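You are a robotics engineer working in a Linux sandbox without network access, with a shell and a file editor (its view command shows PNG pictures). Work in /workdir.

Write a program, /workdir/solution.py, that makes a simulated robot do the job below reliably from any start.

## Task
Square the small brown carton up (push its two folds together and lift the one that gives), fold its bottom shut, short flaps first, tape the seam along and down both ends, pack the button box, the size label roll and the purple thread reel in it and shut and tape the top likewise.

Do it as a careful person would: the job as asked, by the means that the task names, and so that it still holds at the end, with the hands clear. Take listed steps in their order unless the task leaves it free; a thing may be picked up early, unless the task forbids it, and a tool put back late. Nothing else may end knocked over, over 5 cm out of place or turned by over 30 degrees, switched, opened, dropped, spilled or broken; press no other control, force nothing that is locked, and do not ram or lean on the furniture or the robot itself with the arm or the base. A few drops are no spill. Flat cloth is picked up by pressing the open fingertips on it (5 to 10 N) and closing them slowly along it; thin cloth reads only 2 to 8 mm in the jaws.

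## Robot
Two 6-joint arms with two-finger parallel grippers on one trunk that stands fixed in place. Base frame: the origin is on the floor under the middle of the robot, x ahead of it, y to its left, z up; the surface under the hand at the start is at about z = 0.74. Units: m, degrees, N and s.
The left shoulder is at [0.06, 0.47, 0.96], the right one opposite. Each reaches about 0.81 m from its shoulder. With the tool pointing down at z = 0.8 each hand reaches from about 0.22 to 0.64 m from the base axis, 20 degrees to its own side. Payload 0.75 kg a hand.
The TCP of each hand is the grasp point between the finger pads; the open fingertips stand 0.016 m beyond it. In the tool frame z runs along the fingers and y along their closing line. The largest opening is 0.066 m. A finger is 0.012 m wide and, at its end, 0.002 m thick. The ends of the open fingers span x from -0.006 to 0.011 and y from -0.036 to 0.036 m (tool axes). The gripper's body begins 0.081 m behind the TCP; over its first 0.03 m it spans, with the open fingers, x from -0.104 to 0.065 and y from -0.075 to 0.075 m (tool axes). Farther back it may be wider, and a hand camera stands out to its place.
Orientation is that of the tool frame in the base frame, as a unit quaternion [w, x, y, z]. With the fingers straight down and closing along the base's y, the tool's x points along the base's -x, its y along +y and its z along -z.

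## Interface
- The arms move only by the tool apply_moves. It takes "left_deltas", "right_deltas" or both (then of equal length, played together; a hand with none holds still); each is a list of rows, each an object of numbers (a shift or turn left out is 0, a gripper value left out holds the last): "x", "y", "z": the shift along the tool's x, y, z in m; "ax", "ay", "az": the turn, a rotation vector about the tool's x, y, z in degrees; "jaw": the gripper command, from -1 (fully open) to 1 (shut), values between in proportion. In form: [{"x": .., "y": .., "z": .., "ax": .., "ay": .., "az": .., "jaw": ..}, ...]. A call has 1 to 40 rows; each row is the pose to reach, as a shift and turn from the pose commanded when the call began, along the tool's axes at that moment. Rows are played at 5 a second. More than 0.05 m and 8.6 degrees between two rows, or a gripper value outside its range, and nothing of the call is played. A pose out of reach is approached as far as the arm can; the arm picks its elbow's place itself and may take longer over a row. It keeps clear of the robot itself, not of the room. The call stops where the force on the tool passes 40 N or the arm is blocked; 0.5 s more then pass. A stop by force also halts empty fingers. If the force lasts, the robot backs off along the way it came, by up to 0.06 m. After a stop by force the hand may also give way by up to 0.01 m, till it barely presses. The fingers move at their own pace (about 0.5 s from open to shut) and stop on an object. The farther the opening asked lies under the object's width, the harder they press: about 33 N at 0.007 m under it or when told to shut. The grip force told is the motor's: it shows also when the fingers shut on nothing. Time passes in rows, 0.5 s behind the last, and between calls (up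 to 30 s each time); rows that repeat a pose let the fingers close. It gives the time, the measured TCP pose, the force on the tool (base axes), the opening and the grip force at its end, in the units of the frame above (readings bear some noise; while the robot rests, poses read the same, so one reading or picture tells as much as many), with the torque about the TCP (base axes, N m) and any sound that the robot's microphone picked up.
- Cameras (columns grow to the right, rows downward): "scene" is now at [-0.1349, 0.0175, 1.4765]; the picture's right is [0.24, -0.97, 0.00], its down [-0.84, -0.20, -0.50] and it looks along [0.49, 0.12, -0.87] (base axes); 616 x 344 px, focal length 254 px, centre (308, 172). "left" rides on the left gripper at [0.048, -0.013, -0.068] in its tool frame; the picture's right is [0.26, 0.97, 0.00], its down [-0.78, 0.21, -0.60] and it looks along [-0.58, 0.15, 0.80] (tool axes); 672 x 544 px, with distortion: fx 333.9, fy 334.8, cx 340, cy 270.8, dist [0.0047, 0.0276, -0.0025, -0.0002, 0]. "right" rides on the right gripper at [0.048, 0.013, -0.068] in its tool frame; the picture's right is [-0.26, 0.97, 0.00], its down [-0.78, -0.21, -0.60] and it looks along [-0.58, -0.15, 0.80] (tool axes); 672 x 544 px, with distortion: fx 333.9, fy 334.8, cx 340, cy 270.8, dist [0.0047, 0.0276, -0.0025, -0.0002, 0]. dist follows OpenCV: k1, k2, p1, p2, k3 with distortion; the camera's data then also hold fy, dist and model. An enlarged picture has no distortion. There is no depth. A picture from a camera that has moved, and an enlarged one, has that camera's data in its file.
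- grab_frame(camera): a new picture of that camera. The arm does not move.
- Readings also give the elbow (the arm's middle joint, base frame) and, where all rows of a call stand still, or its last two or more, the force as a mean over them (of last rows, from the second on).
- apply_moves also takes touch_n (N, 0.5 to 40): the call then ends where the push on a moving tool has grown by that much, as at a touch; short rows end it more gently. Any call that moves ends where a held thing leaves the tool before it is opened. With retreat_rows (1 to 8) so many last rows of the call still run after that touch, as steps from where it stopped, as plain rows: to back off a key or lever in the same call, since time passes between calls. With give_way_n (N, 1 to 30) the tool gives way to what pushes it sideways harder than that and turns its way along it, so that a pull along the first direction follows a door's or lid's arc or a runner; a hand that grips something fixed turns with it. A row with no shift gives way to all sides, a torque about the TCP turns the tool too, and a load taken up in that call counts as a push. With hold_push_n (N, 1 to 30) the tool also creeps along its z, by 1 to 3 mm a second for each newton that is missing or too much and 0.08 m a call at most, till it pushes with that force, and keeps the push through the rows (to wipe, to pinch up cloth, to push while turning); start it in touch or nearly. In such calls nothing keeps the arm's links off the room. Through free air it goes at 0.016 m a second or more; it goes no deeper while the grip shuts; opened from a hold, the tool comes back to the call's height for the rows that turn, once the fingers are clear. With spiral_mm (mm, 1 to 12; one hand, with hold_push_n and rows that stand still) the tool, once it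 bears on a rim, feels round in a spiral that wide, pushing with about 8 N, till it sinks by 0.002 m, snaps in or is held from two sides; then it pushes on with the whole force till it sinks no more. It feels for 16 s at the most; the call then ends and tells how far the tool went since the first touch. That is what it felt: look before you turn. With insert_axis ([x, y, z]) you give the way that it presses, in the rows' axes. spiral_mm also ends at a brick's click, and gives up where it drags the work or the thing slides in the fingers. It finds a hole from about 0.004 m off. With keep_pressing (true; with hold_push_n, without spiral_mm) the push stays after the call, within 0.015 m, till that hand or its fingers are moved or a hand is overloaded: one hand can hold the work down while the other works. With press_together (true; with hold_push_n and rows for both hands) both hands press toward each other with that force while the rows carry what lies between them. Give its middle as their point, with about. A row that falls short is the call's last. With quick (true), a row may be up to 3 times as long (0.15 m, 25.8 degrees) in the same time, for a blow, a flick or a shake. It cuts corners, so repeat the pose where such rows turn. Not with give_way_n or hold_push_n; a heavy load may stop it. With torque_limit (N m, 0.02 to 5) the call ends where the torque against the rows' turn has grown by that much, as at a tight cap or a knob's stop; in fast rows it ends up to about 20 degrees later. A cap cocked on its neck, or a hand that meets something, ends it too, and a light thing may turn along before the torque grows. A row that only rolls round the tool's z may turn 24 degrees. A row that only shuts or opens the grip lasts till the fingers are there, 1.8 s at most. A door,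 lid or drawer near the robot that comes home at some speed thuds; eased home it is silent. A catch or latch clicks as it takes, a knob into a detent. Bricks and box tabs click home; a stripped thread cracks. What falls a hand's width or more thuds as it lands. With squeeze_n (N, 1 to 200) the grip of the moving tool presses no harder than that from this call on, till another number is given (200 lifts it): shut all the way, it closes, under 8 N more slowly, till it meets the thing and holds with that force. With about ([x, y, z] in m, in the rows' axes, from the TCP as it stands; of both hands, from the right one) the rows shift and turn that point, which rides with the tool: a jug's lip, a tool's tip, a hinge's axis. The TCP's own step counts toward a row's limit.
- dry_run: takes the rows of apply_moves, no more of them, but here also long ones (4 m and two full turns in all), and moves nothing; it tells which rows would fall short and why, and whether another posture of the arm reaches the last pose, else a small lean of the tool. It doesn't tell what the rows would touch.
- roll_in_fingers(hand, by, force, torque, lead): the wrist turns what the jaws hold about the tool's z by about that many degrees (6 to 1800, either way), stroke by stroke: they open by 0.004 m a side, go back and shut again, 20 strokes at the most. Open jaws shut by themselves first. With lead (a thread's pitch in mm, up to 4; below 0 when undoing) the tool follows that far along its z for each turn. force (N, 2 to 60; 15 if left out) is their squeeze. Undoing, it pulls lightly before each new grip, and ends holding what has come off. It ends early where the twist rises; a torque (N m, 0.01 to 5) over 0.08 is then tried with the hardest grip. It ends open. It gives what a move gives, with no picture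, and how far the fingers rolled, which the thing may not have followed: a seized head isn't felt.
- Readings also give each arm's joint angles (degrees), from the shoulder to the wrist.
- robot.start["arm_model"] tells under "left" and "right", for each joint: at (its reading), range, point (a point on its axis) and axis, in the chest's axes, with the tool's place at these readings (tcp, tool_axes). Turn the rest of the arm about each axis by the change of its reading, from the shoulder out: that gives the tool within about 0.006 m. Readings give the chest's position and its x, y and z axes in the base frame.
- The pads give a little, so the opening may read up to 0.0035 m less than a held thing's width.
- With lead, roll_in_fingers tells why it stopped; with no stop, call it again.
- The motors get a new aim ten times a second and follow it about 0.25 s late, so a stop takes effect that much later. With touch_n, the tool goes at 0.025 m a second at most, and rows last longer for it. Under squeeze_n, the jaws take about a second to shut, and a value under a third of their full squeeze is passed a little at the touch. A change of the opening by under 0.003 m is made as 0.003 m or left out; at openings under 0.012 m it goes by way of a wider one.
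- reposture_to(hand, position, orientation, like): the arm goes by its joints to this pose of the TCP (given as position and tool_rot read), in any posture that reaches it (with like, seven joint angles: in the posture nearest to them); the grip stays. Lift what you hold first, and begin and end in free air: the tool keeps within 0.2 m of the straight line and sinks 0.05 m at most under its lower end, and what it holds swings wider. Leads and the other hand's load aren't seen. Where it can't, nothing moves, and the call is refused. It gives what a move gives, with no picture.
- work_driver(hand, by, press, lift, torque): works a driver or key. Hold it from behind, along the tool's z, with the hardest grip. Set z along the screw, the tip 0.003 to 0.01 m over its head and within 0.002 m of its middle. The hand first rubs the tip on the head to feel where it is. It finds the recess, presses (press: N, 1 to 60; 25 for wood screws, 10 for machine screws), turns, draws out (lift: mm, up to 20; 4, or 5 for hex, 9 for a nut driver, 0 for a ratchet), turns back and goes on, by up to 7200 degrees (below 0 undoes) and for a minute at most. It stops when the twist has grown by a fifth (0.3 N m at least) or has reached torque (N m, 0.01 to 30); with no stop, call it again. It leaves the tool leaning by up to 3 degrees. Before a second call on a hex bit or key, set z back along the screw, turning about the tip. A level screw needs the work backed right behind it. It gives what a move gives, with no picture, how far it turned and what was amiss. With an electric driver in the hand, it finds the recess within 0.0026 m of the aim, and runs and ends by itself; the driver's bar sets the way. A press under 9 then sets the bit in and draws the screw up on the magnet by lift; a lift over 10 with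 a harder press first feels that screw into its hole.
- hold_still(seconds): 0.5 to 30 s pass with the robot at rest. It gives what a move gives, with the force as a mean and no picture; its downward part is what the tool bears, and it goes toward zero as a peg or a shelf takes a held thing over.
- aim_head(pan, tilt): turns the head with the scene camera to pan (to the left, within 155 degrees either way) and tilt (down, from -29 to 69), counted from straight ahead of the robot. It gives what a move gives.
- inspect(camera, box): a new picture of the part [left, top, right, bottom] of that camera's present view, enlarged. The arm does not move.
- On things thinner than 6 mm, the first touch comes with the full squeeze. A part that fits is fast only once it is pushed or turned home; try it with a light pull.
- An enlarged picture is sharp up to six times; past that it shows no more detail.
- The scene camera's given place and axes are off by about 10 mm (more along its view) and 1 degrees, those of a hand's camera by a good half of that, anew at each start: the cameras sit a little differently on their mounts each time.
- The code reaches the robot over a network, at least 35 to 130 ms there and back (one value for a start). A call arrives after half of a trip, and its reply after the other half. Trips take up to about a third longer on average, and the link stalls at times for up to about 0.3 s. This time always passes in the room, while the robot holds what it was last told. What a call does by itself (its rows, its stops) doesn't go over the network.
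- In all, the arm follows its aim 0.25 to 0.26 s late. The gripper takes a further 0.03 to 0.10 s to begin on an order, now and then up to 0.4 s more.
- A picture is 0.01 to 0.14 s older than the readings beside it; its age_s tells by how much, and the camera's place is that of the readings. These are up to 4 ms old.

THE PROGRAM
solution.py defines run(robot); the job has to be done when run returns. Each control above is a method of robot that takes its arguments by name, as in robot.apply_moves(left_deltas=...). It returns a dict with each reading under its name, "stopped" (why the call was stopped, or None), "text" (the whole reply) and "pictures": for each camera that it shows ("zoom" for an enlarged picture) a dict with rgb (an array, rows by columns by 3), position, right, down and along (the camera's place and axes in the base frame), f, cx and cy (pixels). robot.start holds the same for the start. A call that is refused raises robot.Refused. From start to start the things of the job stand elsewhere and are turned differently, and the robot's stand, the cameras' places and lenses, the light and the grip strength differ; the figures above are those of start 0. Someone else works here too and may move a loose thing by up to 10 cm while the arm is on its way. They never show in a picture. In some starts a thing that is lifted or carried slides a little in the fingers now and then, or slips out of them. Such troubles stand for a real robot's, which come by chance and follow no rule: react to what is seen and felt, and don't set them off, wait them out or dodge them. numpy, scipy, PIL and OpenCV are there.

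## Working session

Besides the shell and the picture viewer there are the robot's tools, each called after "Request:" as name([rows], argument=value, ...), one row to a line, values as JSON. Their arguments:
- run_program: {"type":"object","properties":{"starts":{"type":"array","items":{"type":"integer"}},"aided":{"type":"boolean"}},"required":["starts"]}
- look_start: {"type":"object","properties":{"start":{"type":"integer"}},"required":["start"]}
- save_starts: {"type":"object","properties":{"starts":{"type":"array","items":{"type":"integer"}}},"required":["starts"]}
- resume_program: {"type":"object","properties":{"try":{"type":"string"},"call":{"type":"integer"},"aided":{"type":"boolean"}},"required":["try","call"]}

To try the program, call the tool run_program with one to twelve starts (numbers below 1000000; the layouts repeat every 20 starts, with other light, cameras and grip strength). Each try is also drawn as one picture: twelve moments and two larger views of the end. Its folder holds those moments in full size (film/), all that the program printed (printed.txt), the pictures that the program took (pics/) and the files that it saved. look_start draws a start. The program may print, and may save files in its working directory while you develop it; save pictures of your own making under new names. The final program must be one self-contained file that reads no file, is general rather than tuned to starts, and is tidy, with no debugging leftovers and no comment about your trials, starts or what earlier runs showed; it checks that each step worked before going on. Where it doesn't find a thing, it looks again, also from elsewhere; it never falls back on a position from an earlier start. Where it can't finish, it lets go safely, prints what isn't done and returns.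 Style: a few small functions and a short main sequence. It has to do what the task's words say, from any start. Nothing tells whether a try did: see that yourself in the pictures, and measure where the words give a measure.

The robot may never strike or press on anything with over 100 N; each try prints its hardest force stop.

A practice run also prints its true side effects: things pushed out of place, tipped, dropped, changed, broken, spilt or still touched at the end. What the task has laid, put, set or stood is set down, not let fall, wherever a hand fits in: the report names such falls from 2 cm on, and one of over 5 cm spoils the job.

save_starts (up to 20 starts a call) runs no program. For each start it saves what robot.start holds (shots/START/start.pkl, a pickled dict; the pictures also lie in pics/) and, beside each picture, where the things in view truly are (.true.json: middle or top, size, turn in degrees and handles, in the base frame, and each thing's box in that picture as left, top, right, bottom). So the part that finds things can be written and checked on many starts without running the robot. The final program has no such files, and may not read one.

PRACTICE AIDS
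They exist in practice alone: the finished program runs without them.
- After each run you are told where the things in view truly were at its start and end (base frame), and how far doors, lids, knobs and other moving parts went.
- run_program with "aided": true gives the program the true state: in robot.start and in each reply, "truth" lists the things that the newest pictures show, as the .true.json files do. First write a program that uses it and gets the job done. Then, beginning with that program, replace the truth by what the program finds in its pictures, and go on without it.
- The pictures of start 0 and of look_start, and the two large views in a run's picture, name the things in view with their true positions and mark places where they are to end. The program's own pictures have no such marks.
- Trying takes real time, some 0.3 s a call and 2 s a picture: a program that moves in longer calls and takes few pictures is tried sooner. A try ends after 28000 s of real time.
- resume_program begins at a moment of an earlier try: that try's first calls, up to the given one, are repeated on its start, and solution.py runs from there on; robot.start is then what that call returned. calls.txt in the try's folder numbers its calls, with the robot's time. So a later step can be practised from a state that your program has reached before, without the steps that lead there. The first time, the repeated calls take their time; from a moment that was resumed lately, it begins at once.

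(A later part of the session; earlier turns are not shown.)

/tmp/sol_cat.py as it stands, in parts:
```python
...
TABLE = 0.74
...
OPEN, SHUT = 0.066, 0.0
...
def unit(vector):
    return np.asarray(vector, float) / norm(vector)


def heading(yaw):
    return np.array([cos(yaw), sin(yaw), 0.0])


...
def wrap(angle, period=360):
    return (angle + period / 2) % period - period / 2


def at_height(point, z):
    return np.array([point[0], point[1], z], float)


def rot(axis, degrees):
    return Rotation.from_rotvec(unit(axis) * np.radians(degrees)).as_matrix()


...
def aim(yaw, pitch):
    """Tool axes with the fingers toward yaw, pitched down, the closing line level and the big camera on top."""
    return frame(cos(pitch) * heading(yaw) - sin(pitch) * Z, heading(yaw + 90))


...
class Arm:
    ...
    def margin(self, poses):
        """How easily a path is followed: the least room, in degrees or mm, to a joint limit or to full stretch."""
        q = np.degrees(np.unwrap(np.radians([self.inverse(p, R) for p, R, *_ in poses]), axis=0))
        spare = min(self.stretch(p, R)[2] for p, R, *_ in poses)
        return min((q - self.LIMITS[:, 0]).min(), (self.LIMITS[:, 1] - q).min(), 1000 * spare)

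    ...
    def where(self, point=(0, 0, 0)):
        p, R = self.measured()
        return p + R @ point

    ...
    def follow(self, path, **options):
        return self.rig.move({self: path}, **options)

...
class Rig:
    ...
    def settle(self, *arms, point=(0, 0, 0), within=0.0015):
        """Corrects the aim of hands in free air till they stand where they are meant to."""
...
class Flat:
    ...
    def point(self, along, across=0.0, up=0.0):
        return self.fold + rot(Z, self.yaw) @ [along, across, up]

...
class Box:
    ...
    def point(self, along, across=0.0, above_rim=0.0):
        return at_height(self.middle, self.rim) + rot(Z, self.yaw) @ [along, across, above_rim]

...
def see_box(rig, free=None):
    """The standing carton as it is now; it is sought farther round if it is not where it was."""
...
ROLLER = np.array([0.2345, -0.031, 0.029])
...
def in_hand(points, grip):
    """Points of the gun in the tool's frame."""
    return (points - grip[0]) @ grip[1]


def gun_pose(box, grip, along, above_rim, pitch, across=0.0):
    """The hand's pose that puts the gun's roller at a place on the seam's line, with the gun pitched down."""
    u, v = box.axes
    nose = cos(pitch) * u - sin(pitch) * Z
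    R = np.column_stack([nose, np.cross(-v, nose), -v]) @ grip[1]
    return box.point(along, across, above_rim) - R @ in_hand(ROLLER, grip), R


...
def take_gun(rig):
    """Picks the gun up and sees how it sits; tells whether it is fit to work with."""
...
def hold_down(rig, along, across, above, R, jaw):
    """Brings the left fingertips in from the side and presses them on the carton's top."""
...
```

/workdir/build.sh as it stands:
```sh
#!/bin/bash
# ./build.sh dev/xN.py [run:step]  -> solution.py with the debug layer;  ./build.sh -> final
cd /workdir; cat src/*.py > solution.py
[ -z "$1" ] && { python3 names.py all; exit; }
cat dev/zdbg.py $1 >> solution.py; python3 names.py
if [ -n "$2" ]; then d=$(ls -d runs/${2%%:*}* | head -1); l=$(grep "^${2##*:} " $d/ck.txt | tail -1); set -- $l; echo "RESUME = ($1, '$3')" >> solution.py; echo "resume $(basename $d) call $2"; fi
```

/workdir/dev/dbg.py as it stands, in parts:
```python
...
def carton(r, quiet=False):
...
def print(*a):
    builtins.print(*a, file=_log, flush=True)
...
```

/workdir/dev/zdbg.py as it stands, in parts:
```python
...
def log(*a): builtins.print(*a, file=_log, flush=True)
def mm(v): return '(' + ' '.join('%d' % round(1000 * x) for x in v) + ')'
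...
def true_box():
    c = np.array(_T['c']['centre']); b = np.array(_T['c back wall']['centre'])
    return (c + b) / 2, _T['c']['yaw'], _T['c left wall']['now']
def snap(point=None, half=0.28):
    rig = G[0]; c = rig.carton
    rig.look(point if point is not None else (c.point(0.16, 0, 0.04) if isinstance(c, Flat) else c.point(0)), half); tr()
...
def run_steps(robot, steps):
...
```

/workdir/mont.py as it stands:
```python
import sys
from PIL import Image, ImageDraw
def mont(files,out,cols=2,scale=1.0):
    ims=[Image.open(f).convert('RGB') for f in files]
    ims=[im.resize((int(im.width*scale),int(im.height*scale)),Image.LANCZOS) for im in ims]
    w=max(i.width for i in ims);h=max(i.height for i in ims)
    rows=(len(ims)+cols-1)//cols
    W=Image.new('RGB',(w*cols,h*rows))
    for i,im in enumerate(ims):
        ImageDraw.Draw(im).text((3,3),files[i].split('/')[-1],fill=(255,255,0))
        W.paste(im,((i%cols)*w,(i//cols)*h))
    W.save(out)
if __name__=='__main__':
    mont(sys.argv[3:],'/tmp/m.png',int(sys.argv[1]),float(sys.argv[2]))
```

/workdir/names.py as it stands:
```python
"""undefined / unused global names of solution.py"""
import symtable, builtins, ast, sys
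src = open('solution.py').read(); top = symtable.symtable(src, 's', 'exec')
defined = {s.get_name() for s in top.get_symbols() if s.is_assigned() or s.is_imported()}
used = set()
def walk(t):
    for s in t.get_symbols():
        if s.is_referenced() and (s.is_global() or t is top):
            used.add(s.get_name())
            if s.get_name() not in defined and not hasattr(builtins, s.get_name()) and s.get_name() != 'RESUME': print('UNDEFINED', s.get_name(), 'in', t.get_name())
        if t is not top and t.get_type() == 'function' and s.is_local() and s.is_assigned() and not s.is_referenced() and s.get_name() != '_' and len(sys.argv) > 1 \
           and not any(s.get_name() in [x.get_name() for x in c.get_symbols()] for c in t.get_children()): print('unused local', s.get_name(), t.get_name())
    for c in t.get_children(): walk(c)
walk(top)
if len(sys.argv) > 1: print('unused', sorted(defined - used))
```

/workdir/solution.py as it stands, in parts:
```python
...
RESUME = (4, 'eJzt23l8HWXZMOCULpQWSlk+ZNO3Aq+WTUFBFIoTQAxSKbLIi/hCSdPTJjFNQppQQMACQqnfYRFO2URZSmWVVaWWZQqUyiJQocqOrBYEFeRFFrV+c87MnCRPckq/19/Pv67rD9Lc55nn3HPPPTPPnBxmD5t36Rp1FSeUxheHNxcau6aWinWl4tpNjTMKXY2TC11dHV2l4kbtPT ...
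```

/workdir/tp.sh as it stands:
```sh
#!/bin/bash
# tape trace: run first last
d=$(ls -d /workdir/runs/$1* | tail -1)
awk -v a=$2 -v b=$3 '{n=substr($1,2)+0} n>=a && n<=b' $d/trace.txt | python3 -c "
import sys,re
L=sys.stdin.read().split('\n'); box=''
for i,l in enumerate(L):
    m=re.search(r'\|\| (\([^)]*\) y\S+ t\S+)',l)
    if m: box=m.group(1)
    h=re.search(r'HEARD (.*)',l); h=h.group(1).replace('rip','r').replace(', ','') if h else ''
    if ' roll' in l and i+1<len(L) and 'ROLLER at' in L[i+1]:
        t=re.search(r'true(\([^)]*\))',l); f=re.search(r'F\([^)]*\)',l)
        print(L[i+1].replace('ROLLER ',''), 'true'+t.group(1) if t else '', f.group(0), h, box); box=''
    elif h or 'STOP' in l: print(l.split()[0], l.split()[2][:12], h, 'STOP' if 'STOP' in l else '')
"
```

```bash
cd /workdir && for d in runs/079* runs/080* runs/081*; do echo $d $(grep "TAPE\|GRIP\|^== .*tape" $d/log.txt | sed 's/array//; s/  */ /g' | tr '\n' ';' | cut -c1-600); done; ./tp.sh 082_start33 455 560 | cut -c1-130
```

```text
runs/079_start0 == 10 tape #227 t=607; GRIP ('(4 0 0)', ([ 0. , -5.4, 0. ])); TAPE ran False; GRIP ('(3 0 0)', ([ 0. , -5.8, 0. ])); TAPE ran True; TAPE shows True;== 18 tape #557 t=1489; GRIP ('(1 0 0)', ([ 0. , -7.3, 0. ])); TAPE ran False; GRIP ('(3 0 0)', ([ 0. , -4.9, 0. ])); TAPE ran False; GRIP ('(2 0 0)', ([ 0. , -5.2, 0. ])); TAPE ran False; GRIP ('(-1 0 0)', ([ 0. , -7.8, 0. ])); TAPE ran False; GRIP ('(3 0 0)', ([ 0. , -7.3, 0. ])); TAPE ran False; GRIP ('(3 0 0)', ([ 0. , -6.1, 0. ])); TAPE ran False;
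runs/079_start12 == 10 tape #229 t=618; GRIP ('(5 0 0)', ([ 0. , -10.6, 0. ])); TAPE ran True; TAPE shows True;
runs/079_start17 == 10 tape #207 t=555; GRIP ('(14 0 0)', ([ 0. , -14.3, 0. ])); TAPE ran False; GRIP ('(14 0 0)', ([ 0. , -13.2, 0. ])); TAPE ran True; TAPE shows False; GRIP ('(13 0 0)', ([ 0. , -10.9, 0. ])); TAPE ran False; GRIP ('(14 0 0)', ([ 0. , -11.6, 0. ])); TAPE ran True; TAPE shows False; GRIP ('(13 0 0)', ([ 0. , -11.4, 0. ])); TAPE ran True; TAPE shows False; GRIP ('(14 0 0)', ([ 0. , -11.1, 0. ])); TAPE ran False;
runs/079_start3 == 10 tape #207 t=571; GRIP ('(5 0 0)', ([ 0. , -9.8, 0. ])); TAPE ran True; TAPE shows False; GRIP ('(5 0 0)', ([ 0. , -6.9, 0. ])); TAPE ran False; GRIP ('(5 0 0)', ([ 0. , -8.1, 0. ])); TAPE ran True; TAPE shows False; GRIP ('(4 0 0)', ([ 0. , -6.7, 0. ])); TAPE ran False; GRIP ('(-3 0 0)', ([ 0. , -5.2, 0. ])); TAPE ran True; TAPE shows False; GRIP ('(5 0 0)', ([ 0. , -11.1, 0. ])); TAPE ran True; TAPE shows True;
runs/080_start17 GRIP ('(15 0 0)', ([ 0. , -13.9, 0. ])); TAPE ran True; TAPE shows True;
runs/081_start3 GRIP ('(3 0 0)', ([ 0. , -12.8, 0. ])); TAPE ran True; TAPE shows True;
#462 at(135 -6 37) cmd(135 50) true(132 -5 38) F(-17 -8 -12)  (384 -32 854) y158 t90
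#463 at(125 -9 -72) cmd(130 -55) true(122 -7 -71) F(14 6 -2)  
#467 at(104 -1 -59) cmd(85 -55) true(113 1 -62) F(18 6 -3)  
#468 at(97 -2 -54) cmd(78 -49) true(113 -1 -59) F(19 6 -4)  
#469 at(97 -3 -50) cmd(71 -45) true(113 1 -55) F(20 4 -4)  
#470 at(96 -4 -35) cmd(71 -30) true(112 -2 -40) F(7 -2 -11) r (383 -32 854) y158 t90
#471 at(95 -3 -13) cmd(70 -8) true(111 -3 -18) F(-4 -8 -10) r (382 -30 854) y159 t90
#472 at(71 1 29) cmd(68 32) true(72 -3 26) F(17 8 2) r (381 -30 854) y159 t90
#473 at(69 9 15) cmd(68 -2) true(64 4 14) F(11 6 8) r (381 -30 854) y159 t90
#474 at(8 6 15) cmd(-5 -1) true(3 -3 15) F(11 4 6) rrr 
#477 at(-14 7 16) cmd(-20 -1) true(-18 -3 15) F(7 6 6) r 
#483 at(-112 6 13) cmd(-115 5) true(-116 -10 12) F(-2 -5 -10) rr 
#486 at(-102 11 -47) cmd(-88 -48) true(-112 -15 -60) F(-5 2 1)  
#487 at(-150 2 60) cmd(-150 60) true(-166 -14 53) F(-1 2 -9)  (381 -31 854) y159 t90
#492 put_gun_b121 snap 
#529 at(130 -9 34) cmd(135 50) true(131 -1 40) F(-16 -8 -12)  
#530 at(126 -10 -76) cmd(130 -55) true(122 -5 -76) F(18 9 -2)  
#534 at(107 -3 -61) cmd(85 -55) true(113 2 -64) F(19 6 -2)  
#535 at(100 -1 -53) cmd(81 -49) true(111 -9 -57) F(11 2 -6)  (375 -22 854) y163 t90
#536 at(97 -1 -50) cmd(74 -45) true(112 -9 -54) F(19 6 -4)  
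#537 at(93 -2 -36) cmd(71 -30) true(109 -15 -41) F(7 -1 -9)  (373 -21 854) y164 t90
#538 at(93 -2 -15) cmd(67 -8) true(110 -13 -21) F(8 0 -10)  (372 -21 854) y164 t90
#539 at(136 2 -8) cmd(135 -8) true(138 -12 -12) F(-19 -9 -11)  (372 -20 854) y164 t90
#540 at(130 1 -62) cmd(130 -55) true(132 -10 -65) F(20 10 -1)  
#543 at(104 -1 -52) cmd(85 -55) true(110 -12 -56) F(20 7 -2)  
#544 at(95 -3 -48) cmd(72 -49) true(110 -14 -55) F(18 6 -2)  
#545 at(92 -3 -43) cmd(63 -45) true(111 -13 -51) F(21 6 -2)  
#546 at(91 -5 -29) cmd(60 -30) true(110 -16 -37) F(9 0 -11)  (371 -20 854) y164 t90
#547 at(90 -4 -5) cmd(59 -8) true(109 -15 -13) F(-3 -8 -10)  (371 -20 855) y164 t90
#548 at(135 1 -1) cmd(135 -8) true(137 -14 -7) F(-19 -8 -12)  (371 -19 854) y165 t90
#549 at(131 -2 -55) cmd(130 -55) true(133 -17 -60) F(21 10 -1)  
#553 at(103 -2 -56) cmd(85 -55) true(109 -13 -61) F(19 6 -2)  
#554 at(90 -4 -50) cmd(65 -49) true(110 -16 -60) F(20 6 -2)  
#555 at(89 -6 -45) cmd(52 -45) true(110 -18 -56) F(22 6 -2)  (370 -19 855) y165 t90
#556 at(86 -6 -31) cmd(51 -30) true(108 -22 -41) F(10 -1 -10)  (368 -17 855) y166 t90
#557 at(85 -5 -13) cmd(48 -8) true(110 -22 -24) F(8 -3 -10)  (366 -16 855) y166 t90
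#558 at(137 2 -5) cmd(135 -8) true(142 -23 -13) F(-18 -8 -12)  (365 -14 854) y167 t90
```

```bash
cd /workdir && ls -t dev | head -12; ls runs | tail -32 | tr '\n' ' '; for d in runs/069*; do ls $d; cat $d/log.txt | cut -c1-170 | head -50; done
```

```text
x4.py
x2.py
x3.py
zdbg.py
x9.py
x8.py
x7.py
x5.py
x6.py
x1.py
e32.py
e31.py
064_start6 065_start6 066_start6 067_start6 068_start6 069_start6 070_start6 071_start6 072_start6 073_start6 074_start6 075_start6 076_start6 077_start0 077_start12 077_start17 077_start3 078_start0 078_start12 078_start17 078_start3 079_start0 079_start12 079_start17 079_start3 080_start17 081_start3 082_start21 082_start25 082_start27 082_start33 083_start27 calls.txt
ck.txt
film
film.png
log.txt
pics
printed.txt
reads.pkl
solution.py
trace.txt
== 9 test #229 t=603
    the tape gun (441 -488) 10 err (3 1)
    grip [  0.011 -15.75 ] 0.9843895619757689
    box #245 (408 -130) yaw -31.5 angle 85.0 flaps [45. 54.] err (-1 1) 0.5 true angle 87.7
TRIAL #257 21 0.085 85 0 
TRIAL #266 21 0.085 85 4 
  #274 heard rip
TRIAL #274 21 0.085 85 -4 rip
  #276 heard snap
   then ripsnap
skip 100
skip 112
TRIAL #284 200 0.098 85 0 
  #289 heard rip
TRIAL #289 200 0.09 85 0 rip
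  #291 heard snap
   then ripsnap
  #297 heard rip
TRIAL #297 200 0.082 85 0 rip
  #299 heard snap
   then ripsnap
TRIAL #303 200 0.074 85 0 
  #304 heard rip
  #305 heard snap
   then ripsnap
     true (371 -184 854) yaw -32.0 tilt 90 z [0.806, 0.902];babof=90.4 batf=2.1 baw=92.3 fbof=88.7 lbof=90.0 lw=87.7 rbof=90.0 rtf=-1.1 rw=87.7
     true (371 -184 854) yaw -32.0 tilt 90 z [0.806, 0.902];babof=90.4 batf=2.1 baw=92.3 fbof=88.7 lbof=90.0 lw=87.7 rbof=90.0 rtf=-1.1 rw=87.7
== end #306 t=768
```

```bash
cd /workdir && tail -42 runs/069_start6/solution.py | cut -c1-200 | head -40; ls runs/069_start6/pics | tail -20 | tr '\n' ' '
```

```text
    g = [t for t in (r.get('truth') or []) if t['name'] == 'red tape gun']
    if g and len(self.right.hull) > 30 and 'right_deltas' in kw and 'c back wall' in _T and g[0]['centre'][2] > 0.85:
        g = g[0]; m, yaw, _ = true_box(); m[2] = _T['c']['foot_top_z'][1]; grip = getattr(self, 'grip', GUN_GRIP)
        if isinstance(self.carton, Box): m[2] = self.carton.rim
        loc = lambda P: mm((P - m) @ rot(Z, wrap(yaw + 33, 180) - 33)); Gm = self.right.measured()[1] @ grip[1].T
        h = np.array(g['handles'][0]); e = unit(np.array(g['centre']) - h); w = unit(Gm[:, 2] - e * (e @ Gm[:, 2])); A = cos(10.9) * e - sin(10.9) * np.cross(w, e)
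        s += ' ROLLER est%s true%s' % (loc(self.right.where(in_hand(ROLLER, grip))), loc(h + 0.2345 * A - 0.031 * np.cross(w, A)))
    t = truth_line()
    if t != getattr(_traced, 'old', ''): s += ' || ' + t; _traced.old = t
    if r.get('heard'): s += ' HEARD ' + str(r['heard'])
    if r.get('stopped'): s += ' STOP ' + ('touch' if 'touch_n' in kw else str(r['stopped'])[:90])
    builtins.print(s, file=_tf, flush=True)
    return r
Rig.call = _traced
def _box(r, *a, **k):
    if 'c back wall' in _T:
        c, yaw, ang = true_box()
        log('    box #%d' % G[0].n, mm(r.middle[:2]), 'yaw %.1f angle %.1f flaps %s' % (r.yaw, r.angle, np.round(r.long_flaps)), 'err', mm((r.middle - c)[:2]), '%.1f' % wrap(r.yaw - yaw, 180), 'true a
watch('see_box', _box)
watch('see_lifted', lambda r, *a: (log('    opened %.0f tilt %.0f' % (r.opening, r.tilt), truth_line()), _flat(r)))
def test(rig):
    rig.right.move(squeeze_n=21); take_gun(rig)
    arm, box = rig.right, see_box(rig, free_flaps=True)
    def pose(u, z, pitch, yaw, across=0):
        p, R = gun_pose(box, rig.grip, u, z, pitch, across); c = box.point(u, across, z); M = rot(Z, yaw)
        return c + M @ (p - c), M @ R
    def roll(*places, step=0.004): arm.follow([pose(*place) for place in places], step=step, turn=2.5 if step < 0.01 else 5)
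    hold_down(rig, box, -0.05, 0, aim(box.yaw - 47, 38), OPEN)
    roll((0.135, 0.05, 85, 0, -0.15), (0.135, 0.05, 85, 0), step=0.02)
    for squeeze, u, pitch, yaw in ((21, 0.085, 85, 0), (21, 0.085, 85, 4), (21, 0.085, 85, -4), (21, 0.085, 100, 0), (21, 0.085, 112, 0), (200, 0.098, 85, 0), (200, 0.09, 85, 0), (200, 0.082, 85, 0), 
        if arm.margin([pose(0.128, z, pitch, yaw) for z in (-0.055, 0.1)]) < 0: log('skip', pitch); continue
        arm.move(squeeze_n=squeeze); rig.heard = ''
        roll((0.135, 0.03, pitch, yaw), (0.128, -0.055, pitch, yaw), step=0.02)
        rig.settle(arm, point=in_hand(ROLLER, rig.grip))
        roll((u, -0.055, pitch, yaw)); roll((u, -0.012, pitch, yaw))
        log('TRIAL #%d' % rig.n, squeeze, u, pitch, yaw, rig.heard)
        roll((0.128, -0.012, pitch, yaw))
        if 'rip' in rig.heard: roll((0.128, 0.11, pitch, yaw), step=0.01); log('   then', rig.heard)
    snap()
TEST = [None] * 9 + [test]
275_zoom.json 275_zoom.png 277_zoom.json 277_zoom.png 291_zoom.json 291_zoom.png 292_zoom.json 292_zoom.png 356_zoom.json 356_zoom.png 
```

```bash
cd /workdir && ls runs/082_start33/pics | tr '\n' ' ' | sed 's/[0-9]*_[a-z]*.json //g' | cut -c1-900; echo; ls runs/082_start33/film; grep -n "see_grip" runs/082_start33/trace.txt | cut -c1-60 | head -4; python3 - <<'EOF'
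import glob
fs=sorted(glob.glob('/workdir/runs/019*/pics/*.png')+glob.glob('/workdir/runs/020*/pics/*.png'))
print(len(fs), [f[14:] for f in fs][:30])
EOF
```

```text
000_left.png 000_right.png 000_scene.png 007_scene.png 008_zoom.png 009_zoom.png 013_zoom.png 015_zoom.png 018_zoom.png 020_zoom.png 023_zoom.png 025_zoom.png 028_zoom.png 033_scene.png 034_zoom.png 035_zoom.png 036_zoom.png 037_zoom.png 038_zoom.png 039_zoom.png 040_zoom.png 041_zoom.png 047_zoom.png 068_zoom.png 069_zoom.png 077_zoom.png 099_zoom.png 100_zoom.png 116_zoom.png 134_zoom.png 154_zoom.png 163_zoom.png 188_zoom.png 197_zoom.png 220_zoom.png 229_zoom.png 245_zoom.png 268_zoom.png 277_zoom.png 293_zoom.png 314_zoom.png 315_zoom.png 328_zoom.png 342_zoom.png 343_zoom.png 361_zoom.png 381_zoom.png 395_zoom.png 396_zoom.png 411_zoom.png 425_zoom.png 426_zoom.png 431_zoom.png 440_zoom.png 441_zoom.png 496_zoom.png 501_zoom.png 510_zoom.png 511_zoom.png 561_zoom.png 562_zoom.png 563_zoom.png 571_zoom.png 580_zoom.png 581_zoom.png 637_zoom.png 648_zoom.png 656_zoom.png 664_zoom.png

00_0s.png
01_43s.png
02_106s.png
03_180s.png
04_288s.png
05_445s.png
06_698s.png
07_871s.png
08_1077s.png
09_1331s.png
10_1728s.png
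11_1949s.png
386:#386 t921 see_grip1183<take_gun1204 |R (410 -368 1039) e
387:#387 t921 look387<see_grip1184
475:#453 t1089 see_grip1183<take_gun1204 |R (407 -369 1038) 
476:#454 t1089 look387<see_grip1184
35 ['019_start6/pics/000_left.png', '019_start6/pics/000_right.png', '019_start6/pics/000_scene.png', '019_start6/pics/012_left.png', '019_start6/pics/016_scene.png', '019_start6/pics/017_zoom.png', '019_start6/pics/020_zoom.png', '019_start6/pics/023_zoom.png', '019_start6/pics/025_zoom.png', '019_start6/pics/028_zoom.png', '019_start6/pics/030_zoom.png', '019_start6/pics/033_zoom.png', '019_start6/pics/036_zoom.png', '019_start6/pics/038_zoom.png', '019_start6/pics/041_zoom.png', '020_start6/pics/000_left.png', '020_start6/pics/000_right.png', '020_start6/pics/000_scene.png', '020_start6/pics/010_right.png', '020_start6/pics/014_right.png', '020_start6/pics/017_right.png', '020_start6/pics/019_scene.png', '020_start6/pics/020_zoom.png', '020_start6/pics/021_left.png', '020_start6/pics/024_left.png', '020_start6/pics/025_right.png', '020_start6/pics/027_left.png', '020_start6/pics/028_right.png', '020_start6/pics/029_zoom.png', '020_start6/pics/032_left.png']
```

```bash
cd /workdir && python3 mont.py 2 0.9 runs/082_start33/pics/440_zoom.png runs/082_start33/pics/510_zoom.png runs/020_start6/pics/014_right.png runs/020_start6/pics/020_zoom.png
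```

```text
(no output)
```

View /tmp/m.png

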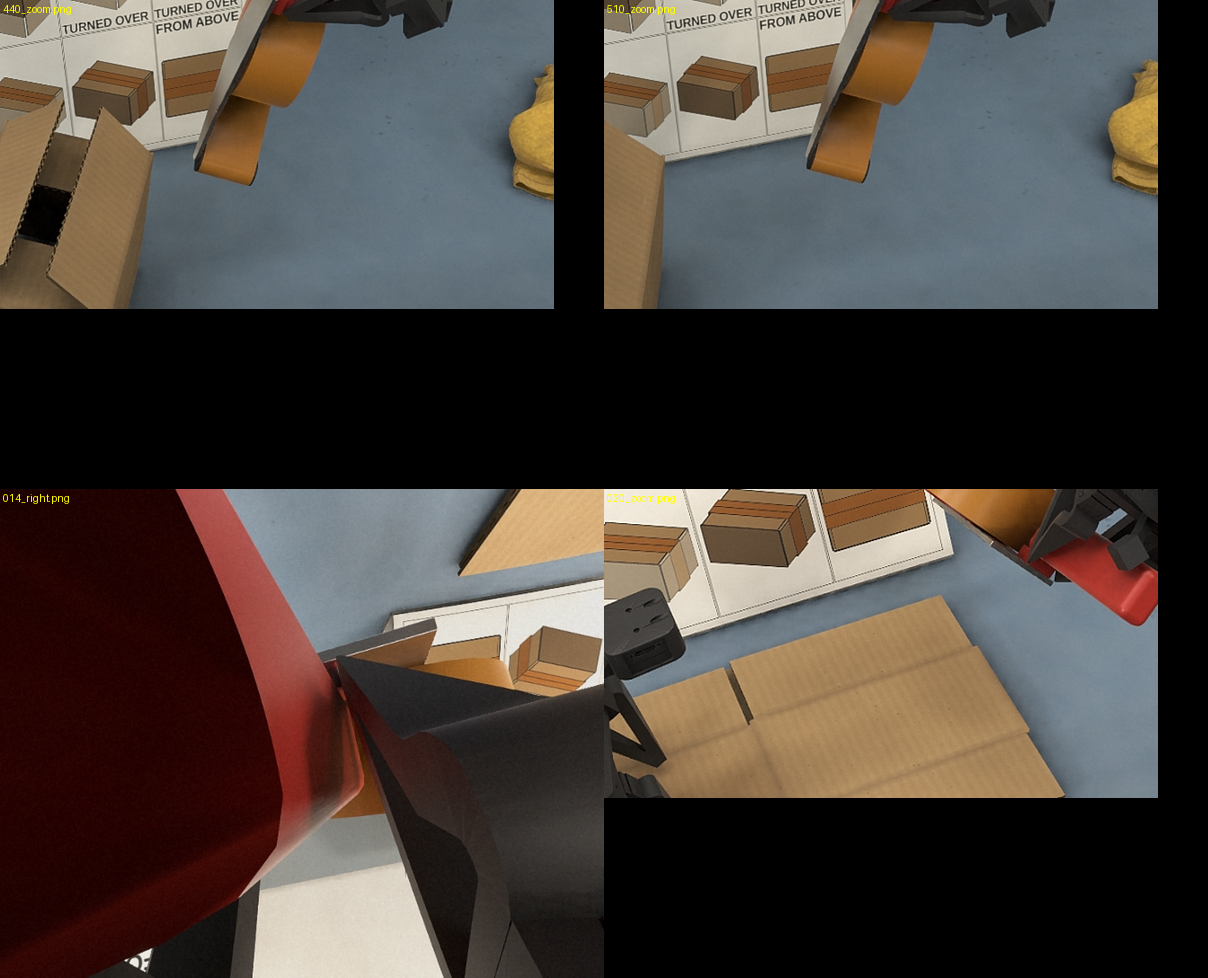

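```bash
cd /workdir && cat > dev/x5.py <<'EOF'
def test(rig):
    take_gun(rig)
    arm, box = rig.right, see_box(rig, 'long_flaps')
    def pose(u, z, pitch, yaw, across=0):
        box = rig.carton
        p, R = gun_pose(box, rig.grip, u, z, pitch, across); c = box.point(u, across, z); M = rot(Z, yaw)
        return c + M @ (p - c), M @ R
    def rol(*places, step=0.004):
        arm.follow([pose(*place) for place in places], step=step, turn=2.5 if step < 0.01 else 5)
        return (arm.where(in_hand(ROLLER, rig.grip)) - rig.carton.point(0)) @ rot(Z, rig.carton.yaw)
    hold_down(rig, -0.05, 0, 0.07, aim(box.yaw - 47, 38), OPEN)
    off = box.middle - true_box()[0]; off[2] = 0
    rol((0.135, 0.05, 90, 0, -0.15), (0.135, 0.05, 97, 0), step=0.02)
    for pitch, yaw, load in TRIALS:
        snap(half=0.2); c, y0, ang = true_box(); y0 = wrap(y0 + 33, 180) - 33
        rig.carton = replace(box, middle=at_height(c + off, TABLE), yaw=y0)
        yaw += ang - 90
        if arm.margin([pose(0.128, z, pitch, yaw) for z in (-0.055, 0.06)]) < 0: log('skip', pitch, yaw); continue
        rol((0.135, 0.03, pitch, yaw), (0.13, -0.055, pitch, yaw), step=0.015)
        rig.settle(arm, point=in_hand(ROLLER, rig.grip))
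        rig.heard, pressed = '', 0.09
        for above in (-0.055, -0.049, -0.045, -0.03, -0.012):
            pressed = rol((pressed, above, pitch, yaw))[0] - load
        gun = _T['red tape gun']; e = unit(np.array(gun['centre']) - gun['handles'][0]); c1, y1, _ = true_box()
        log('TRIAL #%d' % rig.n, pitch, yaw - ang + 90, load, 'true pitch %.0f' % (np.degrees(np.arctan2(-e[2], e @ heading(y0))) + 10.9), 'pressed %.0f' % (1000 * pressed), 'moved', mm(c1 - c), wrap(y1 - y0, 180), rig.heard)
        rol((0.135, -0.012, pitch, yaw))
        if 'rip' in rig.heard: rol((0.135, 0.10, 95, 0), step=0.01)
    snap()
TRIALS = [(97, 0, 0.02), (97, 5, 0.02), (97, -5, 0.02), (105, 0, 0.02), (97, 9, 0.02), (105, 5, 0.02), (111, 0, 0.02), (97, 0, 0.026), (97, 5, 0.026), (105, 0, 0.026), (97, -5, 0.026)]
def run(robot): run_steps(robot, [None] * RESUME[0] + [test])
EOF
./build.sh dev/x5.py 082_start33:8
```

```text
resume 082_start33 call 373
```

Request:
resume_program(try="082_start33", call=373, aided=true)

```text
start 33: the program ran to its end; ended at 1145 s after 150 calls; force stops 1, the hardest at 40 N; side effects: parcel back bottom is still touched; parcel front bottom is still touched; parcel gun is still touched; parcel gun does not stay where it was left; picture: runs/084_start33/film.png
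truly, at the start (base frame, m): small brown carton middle [0.361, -0.241, 0.742], turned -73.0 degrees; button box middle [0.572, 0.003, 0.756], turned -18.0 degrees; small brown carton inside top [0.321, -0.253, 0.808], turned -73.0 degrees; size label roll middle [0.294, -0.04, 0.755], turned -21.0 degrees; purple thread reel middle [0.391, -0.043, 0.769], turned -178.0 degrees; green thumb knob middle [0.349, 0.11, 0.757], turned -90.0 degrees; blue thumb knob middle [0.401, 0.11, 0.757], turned -90.0 degrees; tension spring middle [0.349, 0.16, 0.757], turned -90.0 degrees; yellow thumb knob middle [0.453, 0.11, 0.757], turned -90.0 degrees; spring peg board middle [0.427, 0.135, 0.747], turned -90.0 degrees; small brown carton left wall middle [0.353, -0.212, 0.748], turned to 2.0 degrees (shut 90.0, open 0.0); tension spring middle [0.453, 0.16, 0.757], turned -90.0 degrees; small brown carton left top flap middle [0.427, -0.189, 0.748], turned to 0.0 degrees (shut 90.0, open 0.0); small brown carton left bottom flap middle [0.279, -0.235, 0.748], turned to 0.0 degrees (shut 90.0, open 0.0); red thumb knob middle [0.505, 0.11, 0.757], turned -90.0 degrees; small brown carton back wall middle [0.4, -0.365, 0.75], turned to 178.0 degrees (shut 90.0, open 0.0)
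truly, at the end (base frame, m): small brown carton middle [0.389, -0.102, 0.854], turned 153.0 degrees; button box middle [0.572, 0.003, 0.756], turned -18.0 degrees; small brown carton inside top [0.358, -0.162, 0.896], turned 153.0 degrees; size label roll middle [0.422, -0.022, 0.755], turned 15.0 degrees; purple thread reel middle [0.298, 0.009, 0.769], turned 134.0 degrees; small brown carton right bottom flap middle [0.298, -0.133, 0.898], turned to 90.0 degrees (shut 90.0, open 0.0); small brown carton back bottom flap middle [0.337, -0.189, 0.902], turned to 90.4 degrees (shut 90.0, open 0.0); small brown carton front bottom flap middle [0.374, -0.132, 0.903], turned to 89.2 degrees (shut 90.0, open 0.0); red tape gun middle [0.537, -0.242, 1.122], turned -176.0 degrees; small brown carton right wall middle [0.269, -0.116, 0.854], turned to 87.0 degrees (shut 90.0, open 0.0); small brown carton back wall middle [0.322, -0.218, 0.854], turned to 93.0 degrees (shut 90.0, open 0.0); small brown carton left bottom flap middle [0.413, -0.188, 0.898], turned to 90.0 degrees (shut 90.0, open 0.0); small brown carton left wall middle [0.442, -0.204, 0.854], turned to 87.0 degrees (shut 90.0, open 0.0); small brown carton right top flap middle [0.269, -0.116, 0.776], turned to -0.9 degrees (shut 90.0, open 0.0); small brown carton back top flap middle [0.322, -0.218, 0.773], turned to 0.4 degrees (shut 90.0, open 0.0); small brown carton front top flap middle [0.388, -0.103, 0.773], turned to 1.5 degrees (shut 90.0, open 0.0)
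truly, parts that move: small brown carton left wall turns from 90 (shut) to 0 (open) degrees: 2 at the start, 2 to 132.1 on the way, 87 at the end; small brown carton left top flap turns from 90 (shut) to 0 (open) degrees: 0 at the start, -1.4 to 0 on the way, -0.6 at the end; small brown carton left bottom flap turns from 90 (shut) to 0 (open) degrees: 0 at the start, -0.8 to 143.7 on the way, 90 at the end; small brown carton back wall turns from 90 (shut) to 0 (open) degrees: 178 at the start, 47.9 to 178 on the way, 93 at the end; small brown carton back bottom flap turns from 90 (shut) to 0 (open) degrees: 0 at the start, -8.7 to 90.4 on the way, 90.4 at the end; small brown carton back top flap turns from 90 (shut) to 0 (open) degrees: 0 at the start, -3.2 to 4.3 on the way, 0.4 at the end; small brown carton front bottom flap turns from 90 (shut) to 0 (open) degrees: 0 at the start, -7.5 to 90.4 on the way, 89.2 at the end; small brown carton front top flap turns from 90 (shut) to 0 (open) degrees: 0 at the start, -2.7 to 6.3 on the way, 1.5 at the end
```

```bash
cd /workdir && grep "TRIAL\|skip\|GRIP\|box" runs/084_start33/log.txt | cut -c1-150
```

```text
    GRIP ('(15 0 0)', array([  0. , -15.8,   0. ]))
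    box #387 (364 -169) yaw -28.5 angle 90.0 flaps [120.  53.] err (7 -1) 1.5 true angle 87.0
TRIAL #404 97 0.0 0.02 true pitch 92 pressed 79 moved (0 0 0) 0.0 rip
TRIAL #417 97 5.0 0.02 true pitch 93 pressed 84 moved (0 0 0) 0.0 
TRIAL #429 97 -5.0 0.02 true pitch 94 pressed 86 moved (0 0 0) 0.0 
TRIAL #440 105 0.0 0.02 true pitch 100 pressed 82 moved (-1 0 0) 0.0 riprip
TRIAL #450 97 9.0 0.02 true pitch 90 pressed 79 moved (0 0 0) 0.0 riprip
TRIAL #460 105 5.0 0.02 true pitch 99 pressed 80 moved (0 1 0) 0.0 rip
TRIAL #473 111 0.0 0.02 true pitch 104 pressed 82 moved (0 0 0) 0.0 rip
TRIAL #484 97 0.0 0.026 true pitch 90 pressed 69 moved (-1 1 0) 0.0 rip
TRIAL #497 97 5.0 0.026 true pitch 90 pressed 68 moved (-1 5 0) 3.0 rip
TRIAL #507 105 0.0 0.026 true pitch 98 pressed 74 moved (0 1 0) 0.0 rip
TRIAL #519 97 -5.0 0.026 true pitch 89 pressed 70 moved (0 0 0) 0.0 rip
```

```bash
cd /workdir && python3 - <<'EOF'
s=open('dev/x5.py').read()
s=s.replace("for pitch, yaw, load in TRIALS:","for pitch, yaw, load, ac in TRIALS:")
s=s.replace("(0.13, -0.055, pitch, yaw), step","(0.13, -0.055, pitch, yaw, ac), step").replace("rol((pressed, above, pitch, yaw))","rol((pressed, above, pitch, yaw, ac))")
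s=s.replace("pitch, yaw - ang + 90, load,","pitch, yaw - ang + 90, load, ac,")
s=s.replace("rol((0.135, -0.012, pitch, yaw))","rol((0.135, -0.012, pitch, yaw, ac))")
import re
s=re.sub(r"TRIALS = .*","TRIALS = [(103, 0, 0.023, a) for a in (-0.024, 0.02, -0.016, 0.012, -0.01, 0.006, -0.004)] + [(103, -4, 0.023, 0), (103, -4, 0.016, 0), (103, 0, 0.016, 0)]",s)
open('dev/x5.py','w').write(s)
EOF
./build.sh dev/x5.py 082_start33:8
```

```text
resume 082_start33 call 373
```

Request:
resume_program(try="082_start33", call=373, aided=true)

```text
start 33: the program ran to its end; ended at 1115 s after 130 calls; force stops 0; side effects: parcel right bottom is still touched; parcel front bottom is still touched; parcel gun is still touched; picture: runs/085_start33/film.png
truly, at the start (base frame, m): small brown carton middle [0.361, -0.241, 0.742], turned -73.0 degrees; button box middle [0.572, 0.003, 0.756], turned -18.0 degrees; small brown carton inside top [0.321, -0.253, 0.808], turned -73.0 degrees; size label roll middle [0.294, -0.04, 0.755], turned -21.0 degrees; purple thread reel middle [0.391, -0.043, 0.769], turned -178.0 degrees; green thumb knob middle [0.349, 0.11, 0.757], turned -90.0 degrees; blue thumb knob middle [0.401, 0.11, 0.757], turned -90.0 degrees; tension spring middle [0.349, 0.16, 0.757], turned -90.0 degrees; yellow thumb knob middle [0.453, 0.11, 0.757], turned -90.0 degrees; spring peg board middle [0.427, 0.135, 0.747], turned -90.0 degrees; small brown carton left wall middle [0.353, -0.212, 0.748], turned to 2.0 degrees (shut 90.0, open 0.0); tension spring middle [0.453, 0.16, 0.757], turned -90.0 degrees; small brown carton left top flap middle [0.427, -0.189, 0.748], turned to 0.0 degrees (shut 90.0, open 0.0); small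 brown carton left bottom flap middle [0.279, -0.235, 0.748], turned to 0.0 degrees (shut 90.0, open 0.0); red thumb knob middle [0.505, 0.11, 0.757], turned -90.0 degrees; small brown carton back wall middle [0.4, -0.365, 0.75], turned to 178.0 degrees (shut 90.0, open 0.0)
truly, at the end (base frame, m): small brown carton middle [0.382, -0.115, 0.854], turned 152.0 degrees; button box middle [0.572, 0.003, 0.756], turned -18.0 degrees; small brown carton inside top [0.351, -0.174, 0.896], turned 152.0 degrees; size label roll middle [0.422, -0.022, 0.755], turned 15.0 degrees; purple thread reel middle [0.298, 0.009, 0.769], turned 134.0 degrees; small brown carton right bottom flap middle [0.291, -0.145, 0.898], turned to 90.2 degrees (shut 90.0, open 0.0); small brown carton front bottom flap middle [0.366, -0.144, 0.902], turned to 90.4 degrees (shut 90.0, open 0.0); small brown carton back bottom flap middle [0.326, -0.208, 0.923], turned to 51.1 degrees (shut 90.0, open 0.0); small brown carton right wall middle [0.262, -0.128, 0.854], turned to 87.0 degrees (shut 90.0, open 0.0); red tape gun middle [0.538, -0.266, 0.993], turned 164.0 degrees; small brown carton left bottom flap middle [0.405, -0.201, 0.898], turned to 90.0 degrees (shut 90.0, open 0.0); small brown carton back wall middle [0.314, -0.23, 0.854], turned to 93.0 degrees (shut 90.0, open 0.0); small brown carton left wall middle [0.434, -0.218, 0.854], turned to 87.0 degrees (shut 90.0, open 0.0); small brown carton right top flap middle [0.262, -0.128, 0.776], turned to -0.9 degrees (shut 90.0, open 0.0); small brown carton front top flap middle [0.381, -0.116, 0.773], turned to 1.7 degrees (shut 90.0, open 0.0); small brown carton back top flap middle [0.314, -0.23, 0.773], turned to 0.8 degrees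 (shut 90.0, open 0.0)
truly, parts that move: small brown carton left wall turns from 90 (shut) to 0 (open) degrees: 2 at the start, 2 to 87 on the way, 87 at the end; small brown carton left top flap turns from 90 (shut) to 0 (open) degrees: 0 at the start, -0.7 to 0 on the way, -0.7 at the end; small brown carton left bottom flap turns from 90 (shut) to 0 (open) degrees: 0 at the start, 0 to 90 on the way, 90 at the end; small brown carton back wall turns from 90 (shut) to 0 (open) degrees: 178 at the start, 93 to 178 on the way, 93 at the end; small brown carton back bottom flap turns from 90 (shut) to 0 (open) degrees: 45.5 at the start, 45.5 to 51.2 on the way, 51.1 at the end; small brown carton back top flap turns from 90 (shut) to 0 (open) degrees: 1 at the start, 0.8 to 1.1 on the way, 0.8 at the end; small brown carton front bottom flap turns from 90 (shut) to 0 (open) degrees: 53.1 at the start, 53.1 to 90.4 on the way, 90.4 at the end; small brown carton right bottom flap turns from 90 (shut) to 0 (open) degrees: 88.4 at the start, 88.4 to 90.2 on the way, 90.2 at the end
```

```bash
cd /workdir && for n in $(grep "TRIAL" runs/085_start33/log.txt | awk '{print substr($2,2)}'); do echo "$(grep "TRIAL #$n" runs/085_start33/log.txt) $(grep "^#$n " runs/085_start33/trace.txt | grep -o 'ROLLER est.*true([^)]*)')"; done | cut -c1-170
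```

```text
TRIAL #404 103 0.0 0.023 -0.024 true pitch 95 pressed 67 moved (0 0 0) 0.0  ROLLER est(101 -20 -17) true(110 -28 -25)
TRIAL #416 103 0.0 0.023 0.02 true pitch 96 pressed 71 moved (0 0 0) 0.0 rip ROLLER est(105 25 -13) true(114 17 -23)
TRIAL #426 103 0.0 0.023 -0.016 true pitch 96 pressed 68 moved (0 0 0) 0.0  ROLLER est(103 -12 -13) true(109 -20 -24)
TRIAL #438 103 0.0 0.023 0.012 true pitch 97 pressed 73 moved (0 0 0) 1.0 rip ROLLER est(108 13 -18) true(111 5 -31)
TRIAL #451 103 0.0 0.023 -0.01 true pitch 96 pressed 69 moved (0 1 0) -1.0  ROLLER est(104 -3 -12) true(110 -10 -27)
TRIAL #463 103 0.0 0.023 0.006 true pitch 96 pressed 71 moved (0 0 0) 0.0 rip ROLLER est(105 12 -15) true(112 5 -33)
TRIAL #473 103 0.0 0.023 -0.004 true pitch 95 pressed 70 moved (0 0 0) -1.0 rip ROLLER est(104 2 -13) true(112 -4 -33)
TRIAL #483 103 -4.0 0.023 0 true pitch 95 pressed 66 moved (-1 0 0) 0.0 rip ROLLER est(101 5 -16) true(110 -3 -41)
TRIAL #492 103 -4.0 0.016 0 true pitch 97 pressed 82 moved (0 1 0) 0.0  ROLLER est(110 6 -16) true(111 -2 -42)
TRIAL #500 103 0.0 0.016 0 true pitch 98 pressed 86 moved (0 0 0) 0.0  ROLLER est(113 6 -15) true(113 -4 -43)
```

```bash
cd /workdir && python3 - <<'EOF'
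import re
s=open('dev/x5.py').read()
s=re.sub(r"TRIALS = .*","TRIALS = [(103, 0, 0.023, a) for a in (0.042, 0.036, 0.031, 0.026, 0.021, -0.007)]",s)
s=s.replace("        if 'rip' in rig.heard: rol((0.135, 0.10, 95, 0), step=0.01)","        rol((0.135, 0.10, 95, 0), step=0.01)")
open('dev/x5.py','w').write(s)
EOF
./build.sh dev/x5.py 082_start33:8
```

```text
resume 082_start33 call 373
```

Request:
resume_program(try="082_start33", call=373, aided=true)

```text
start 33: the program ran to its end; ended at 1053 s after 88 calls; force stops 0; side effects: parcel back bottom is still touched; parcel front bottom is still touched; parcel gun is still touched; picture: runs/086_start33/film.png
truly, at the start (base frame, m): small brown carton middle [0.361, -0.241, 0.742], turned -73.0 degrees; button box middle [0.572, 0.003, 0.756], turned -18.0 degrees; small brown carton inside top [0.321, -0.253, 0.808], turned -73.0 degrees; size label roll middle [0.294, -0.04, 0.755], turned -21.0 degrees; purple thread reel middle [0.391, -0.043, 0.769], turned -178.0 degrees; green thumb knob middle [0.349, 0.11, 0.757], turned -90.0 degrees; blue thumb knob middle [0.401, 0.11, 0.757], turned -90.0 degrees; tension spring middle [0.349, 0.16, 0.757], turned -90.0 degrees; yellow thumb knob middle [0.453, 0.11, 0.757], turned -90.0 degrees; spring peg board middle [0.427, 0.135, 0.747], turned -90.0 degrees; small brown carton left wall middle [0.353, -0.212, 0.748], turned to 2.0 degrees (shut 90.0, open 0.0); tension spring middle [0.453, 0.16, 0.757], turned -90.0 degrees; small brown carton left top flap middle [0.427, -0.189, 0.748], turned to 0.0 degrees (shut 90.0, open 0.0); small brown carton left bottom flap middle [0.279, -0.235, 0.748], turned to 0.0 degrees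 (shut 90.0, open 0.0); red thumb knob middle [0.505, 0.11, 0.757], turned -90.0 degrees; small brown carton back wall middle [0.4, -0.365, 0.75], turned to 178.0 degrees (shut 90.0, open 0.0)
truly, at the end (base frame, m): small brown carton middle [0.389, -0.103, 0.854], turned 153.0 degrees; button box middle [0.572, 0.003, 0.756], turned -18.0 degrees; small brown carton inside top [0.359, -0.163, 0.896], turned 153.0 degrees; size label roll middle [0.422, -0.022, 0.755], turned 15.0 degrees; purple thread reel middle [0.298, 0.009, 0.769], turned 134.0 degrees; small brown carton right bottom flap middle [0.299, -0.133, 0.898], turned to 90.0 degrees (shut 90.0, open 0.0); small brown carton back bottom flap middle [0.338, -0.19, 0.902], turned to 90.4 degrees (shut 90.0, open 0.0); small brown carton front bottom flap middle [0.374, -0.133, 0.903], turned to 89.0 degrees (shut 90.0, open 0.0); small brown carton right wall middle [0.27, -0.117, 0.854], turned to 87.2 degrees (shut 90.0, open 0.0); red tape gun middle [0.532, -0.242, 1.111], turned -179.0 degrees; small brown carton back wall middle [0.323, -0.219, 0.854], turned to 92.8 degrees (shut 90.0, open 0.0); small brown carton left bottom flap middle [0.413, -0.189, 0.898], turned to 90.0 degrees (shut 90.0, open 0.0); small brown carton left wall middle [0.442, -0.206, 0.854], turned to 87.2 degrees (shut 90.0, open 0.0); small brown carton right top flap middle [0.27, -0.116, 0.776], turned to -1.0 degrees (shut 90.0, open 0.0); small brown carton back top flap middle [0.323, -0.219, 0.773], turned to 0.6 degrees (shut 90.0, open 0.0); small brown carton front top flap middle [0.389, -0.104, 0.773], turned to 1.6 degrees (shut 90.0, open 0.0)
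truly, parts that move: small brown carton left wall turns from 90 (shut) to 0 (open) degrees: 2 at the start, 2 to 87.2 on the way, 87.2 at the end; small brown carton left top flap turns from 90 (shut) to 0 (open) degrees: 0 at the start, -0.7 to 0 on the way, -0.7 at the end; small brown carton left bottom flap turns from 90 (shut) to 0 (open) degrees: 0 at the start, 0 to 90 on the way, 90 at the end; small brown carton back wall turns from 90 (shut) to 0 (open) degrees: 178 at the start, 92.8 to 178 on the way, 92.8 at the end; small brown carton back bottom flap turns from 90 (shut) to 0 (open) degrees: 45.5 at the start, 45.5 to 90.4 on the way, 90.4 at the end; small brown carton back top flap turns from 90 (shut) to 0 (open) degrees: 1 at the start, 0.6 to 1 on the way, 0.6 at the end; small brown carton front bottom flap turns from 90 (shut) to 0 (open) degrees: 53.1 at the start, 53.1 to 89.1 on the way, 89 at the end; small brown carton right bottom flap turns from 90 (shut) to 0 (open) degrees: 88.4 at the start, 88.4 to 90 on the way, 90 at the end
```

```bash
cd /workdir && cat > trial.sh <<'EOF'
d=$(ls -d /workdir/runs/$1* | tail -1)
for n in $(grep "TRIAL" $d/log.txt | awk '{print substr($2,2)}'); do echo "$(grep "TRIAL #$n" $d/log.txt) $(grep "^#$n " $d/trace.txt | grep -o 'est(.*true([^)]*)')"; done | cut -c1-170
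EOF
chmod +x trial.sh; ./trial.sh 086
```

```text
TRIAL #406 103 0.0 0.023 0.042 true pitch 96 pressed 73 moved (-1 3 0) 1.0  est(106 34 -18) true(112 29 -24)
TRIAL #415 103 0.0 0.023 0.036 true pitch 97 pressed 75 moved (0 2 0) 1.0  est(106 29 -17) true(111 23 -26)
TRIAL #424 103 0.0 0.023 0.031 true pitch 97 pressed 77 moved (0 1 0) 0.0  est(107 26 -18) true(111 23 -35)
TRIAL #436 103 0.0 0.023 0.026 true pitch 96 pressed 77 moved (0 0 0) 0.0  est(107 22 -16) true(112 19 -39)
TRIAL #446 103 0.0 0.023 0.021 true pitch 96 pressed 76 moved (0 1 0) 1.0 rip est(107 13 -17) true(112 13 -42)
TRIAL #457 103 0.0 0.023 -0.007 true pitch 97 pressed 77 moved (0 1 0) 0.0 rip est(107 -12 -10) true(110 -13 -37)
```

```bash
cd /workdir
for d in runs/077* runs/079* runs/082_start21 runs/082_start33; do echo "$d: $(grep "^==\|box #" $d/log.txt | sed 's/^== \([0-9]*\) .*/|\1/; s/.*angle \([0-9.]*\) flaps.*err (\(.*\)) \(.*\) true angle \(.*\)/\4:\3/' | uniq | tr '\n' ' ' | sed 's/.*|5/|5/' | cut -c1-420)"; done
```

```text
runs/077_start0: |5 12.6:-0.3 95.2:-1.9 |6 95.2:-2.1 88.2:-0.1 |7 88.2:0.2 87.0:0.4 |8 87.0:0.1 |9 87.0:-0.4 87.0:-0.3 87.3:0.8 |10 
runs/077_start12: |5 12.4:-0.4 95.1:0.2 |6 95.1:0.9 88.3:0.6 |7 88.3:0.8 87.0:0.1 |8 87.0:0.6 87.0:0.5 |9 87.0:0.2 87.0:0.4 87.4:1.6 |10 
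runs/077_start17: |0 |1 |2 |3 |4 
runs/077_start3: |5 12.3:1.1 94.5:-0.8 |6 94.5:-0.7 87.9:1.3 |7 87.9:1.4 87.0:1.7 |8 87.0:0.5 |9 87.0:0.2 87.0:-0.1 87.1:1.5 |10 
runs/079_start0: |5 12.5:0.0 94.8:-1.2 |6 94.8:-1.5 87.7:-0.3 |7 87.7:-0.5 87.0:2.8 |8 87.0:-0.1 87.0:0.6 |9 87.0:1.7 87.0:0.7 87.0:2.5 |10 87.0:2.5 87.0:0.2 87.0:2.0 |11 87.0:2.0 |12 87.0:-1.3 87.0:-0.1 |13 87.0:0.1 87.0:-0.1 87.0:-0.6 |14 87.0:-0.8 |15 87.0:-0.7 87.0:0.1 |16 87.0:0.6 87.0:0.4 |17 87.0:-0.3 87.0:0.2 87.1:-0.7 |18 87.1:-0.8 87.1:-0.7 87.1:-0.3 
runs/079_start12: |5 12.5:0.2 95.1:-0.7 |6 95.1:-0.9 88.8:0.8 |7 88.8:-0.0 87.0:0.6 |8 87.0:0.3 87.0:1.2 |9 87.0:1.4 87.0:0.5 87.1:1.8 |10 87.1:1.9 87.0:0.6 |11 87.0:0.6 |12 87.0:-1.1 87.0:0.0 |13 87.0:0.7 87.0:0.6 87.0:1.7 |14 87.0:-0.3 87.0:-0.0 |15 87.0:-0.2 87.0:-10.5 
runs/079_start17: |5 12.1:1.7 94.7:1.1 |6 94.7:1.4 87.2:2.1 |7 87.2:4.4 87.0:0.6 |8 87.0:1.4 87.4:2.1 |9 87.4:2.6 87.0:2.5 87.0:2.1 |10 87.0:2.1 87.0:1.2 87.0:1.7 87.0:1.8 87.0:2.2 87.0:6.0 87.0:3.9 87.0:5.4 87.0:3.0 
runs/079_start3: |5 12.3:1.4 94.2:0.1 |6 94.2:0.4 87.8:0.6 87.8:1.8 |7 87.8:2.0 87.0:2.2 |8 87.0:1.1 87.0:-0.2 |9 87.0:0.4 87.0:0.6 87.0:2.1 |10 87.0:0.1 87.0:2.0 87.0:0.3 87.0:1.8 87.0:1.5 87.0:-0.3 87.0:-0.2 87.0:-0.1 87.0:-0.8 |11 87.0:-1.0 |12 87.0:0.2 87.0:0.3 87.0:0.0 87.0:0.1 
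runs/082_start21: |5 12.2:0.9 93.9:-1.5 |6 93.9:-1.8 87.3:1.2 87.3:0.8 87.0:1.1 |7 87.0:0.7 87.0:1.7 87.0:1.3 88.0:1.2 |8 88.0:0.9 |9 88.0:1.2 |10 87.8:-0.5 87.8:0.0 87.8:0.3 87.8:1.2 87.8:-0.1 87.8:1.1 87.8:-0.0 87.8:0.1 87.8:1.1 |11 87.8:0.0 87.8:0.2 87.8:0.8 |12 87.8:0.7 87.8:1.2 87.8:1.1 88.1:1.1 88.1:-0.5 |13 88.1:-0.5 88.1:-0.1 |14 == end #536 t=1449 
runs/082_start33: |5 11.7:3.2 94.5:-0.6 |6 94.5:-1.5 87.7:3.4 85.2:2.3 85.2:3.5 87.0:0.0 |7 87.0:1.5 87.2:2.6 87.2:2.5 87.0:2.2 87.0:1.9 |8 87.0:1.5 87.0:3.1 87.0:2.5 87.0:2.7 87.0:1.2 87.0:-0.1 87.0:0.1 
```

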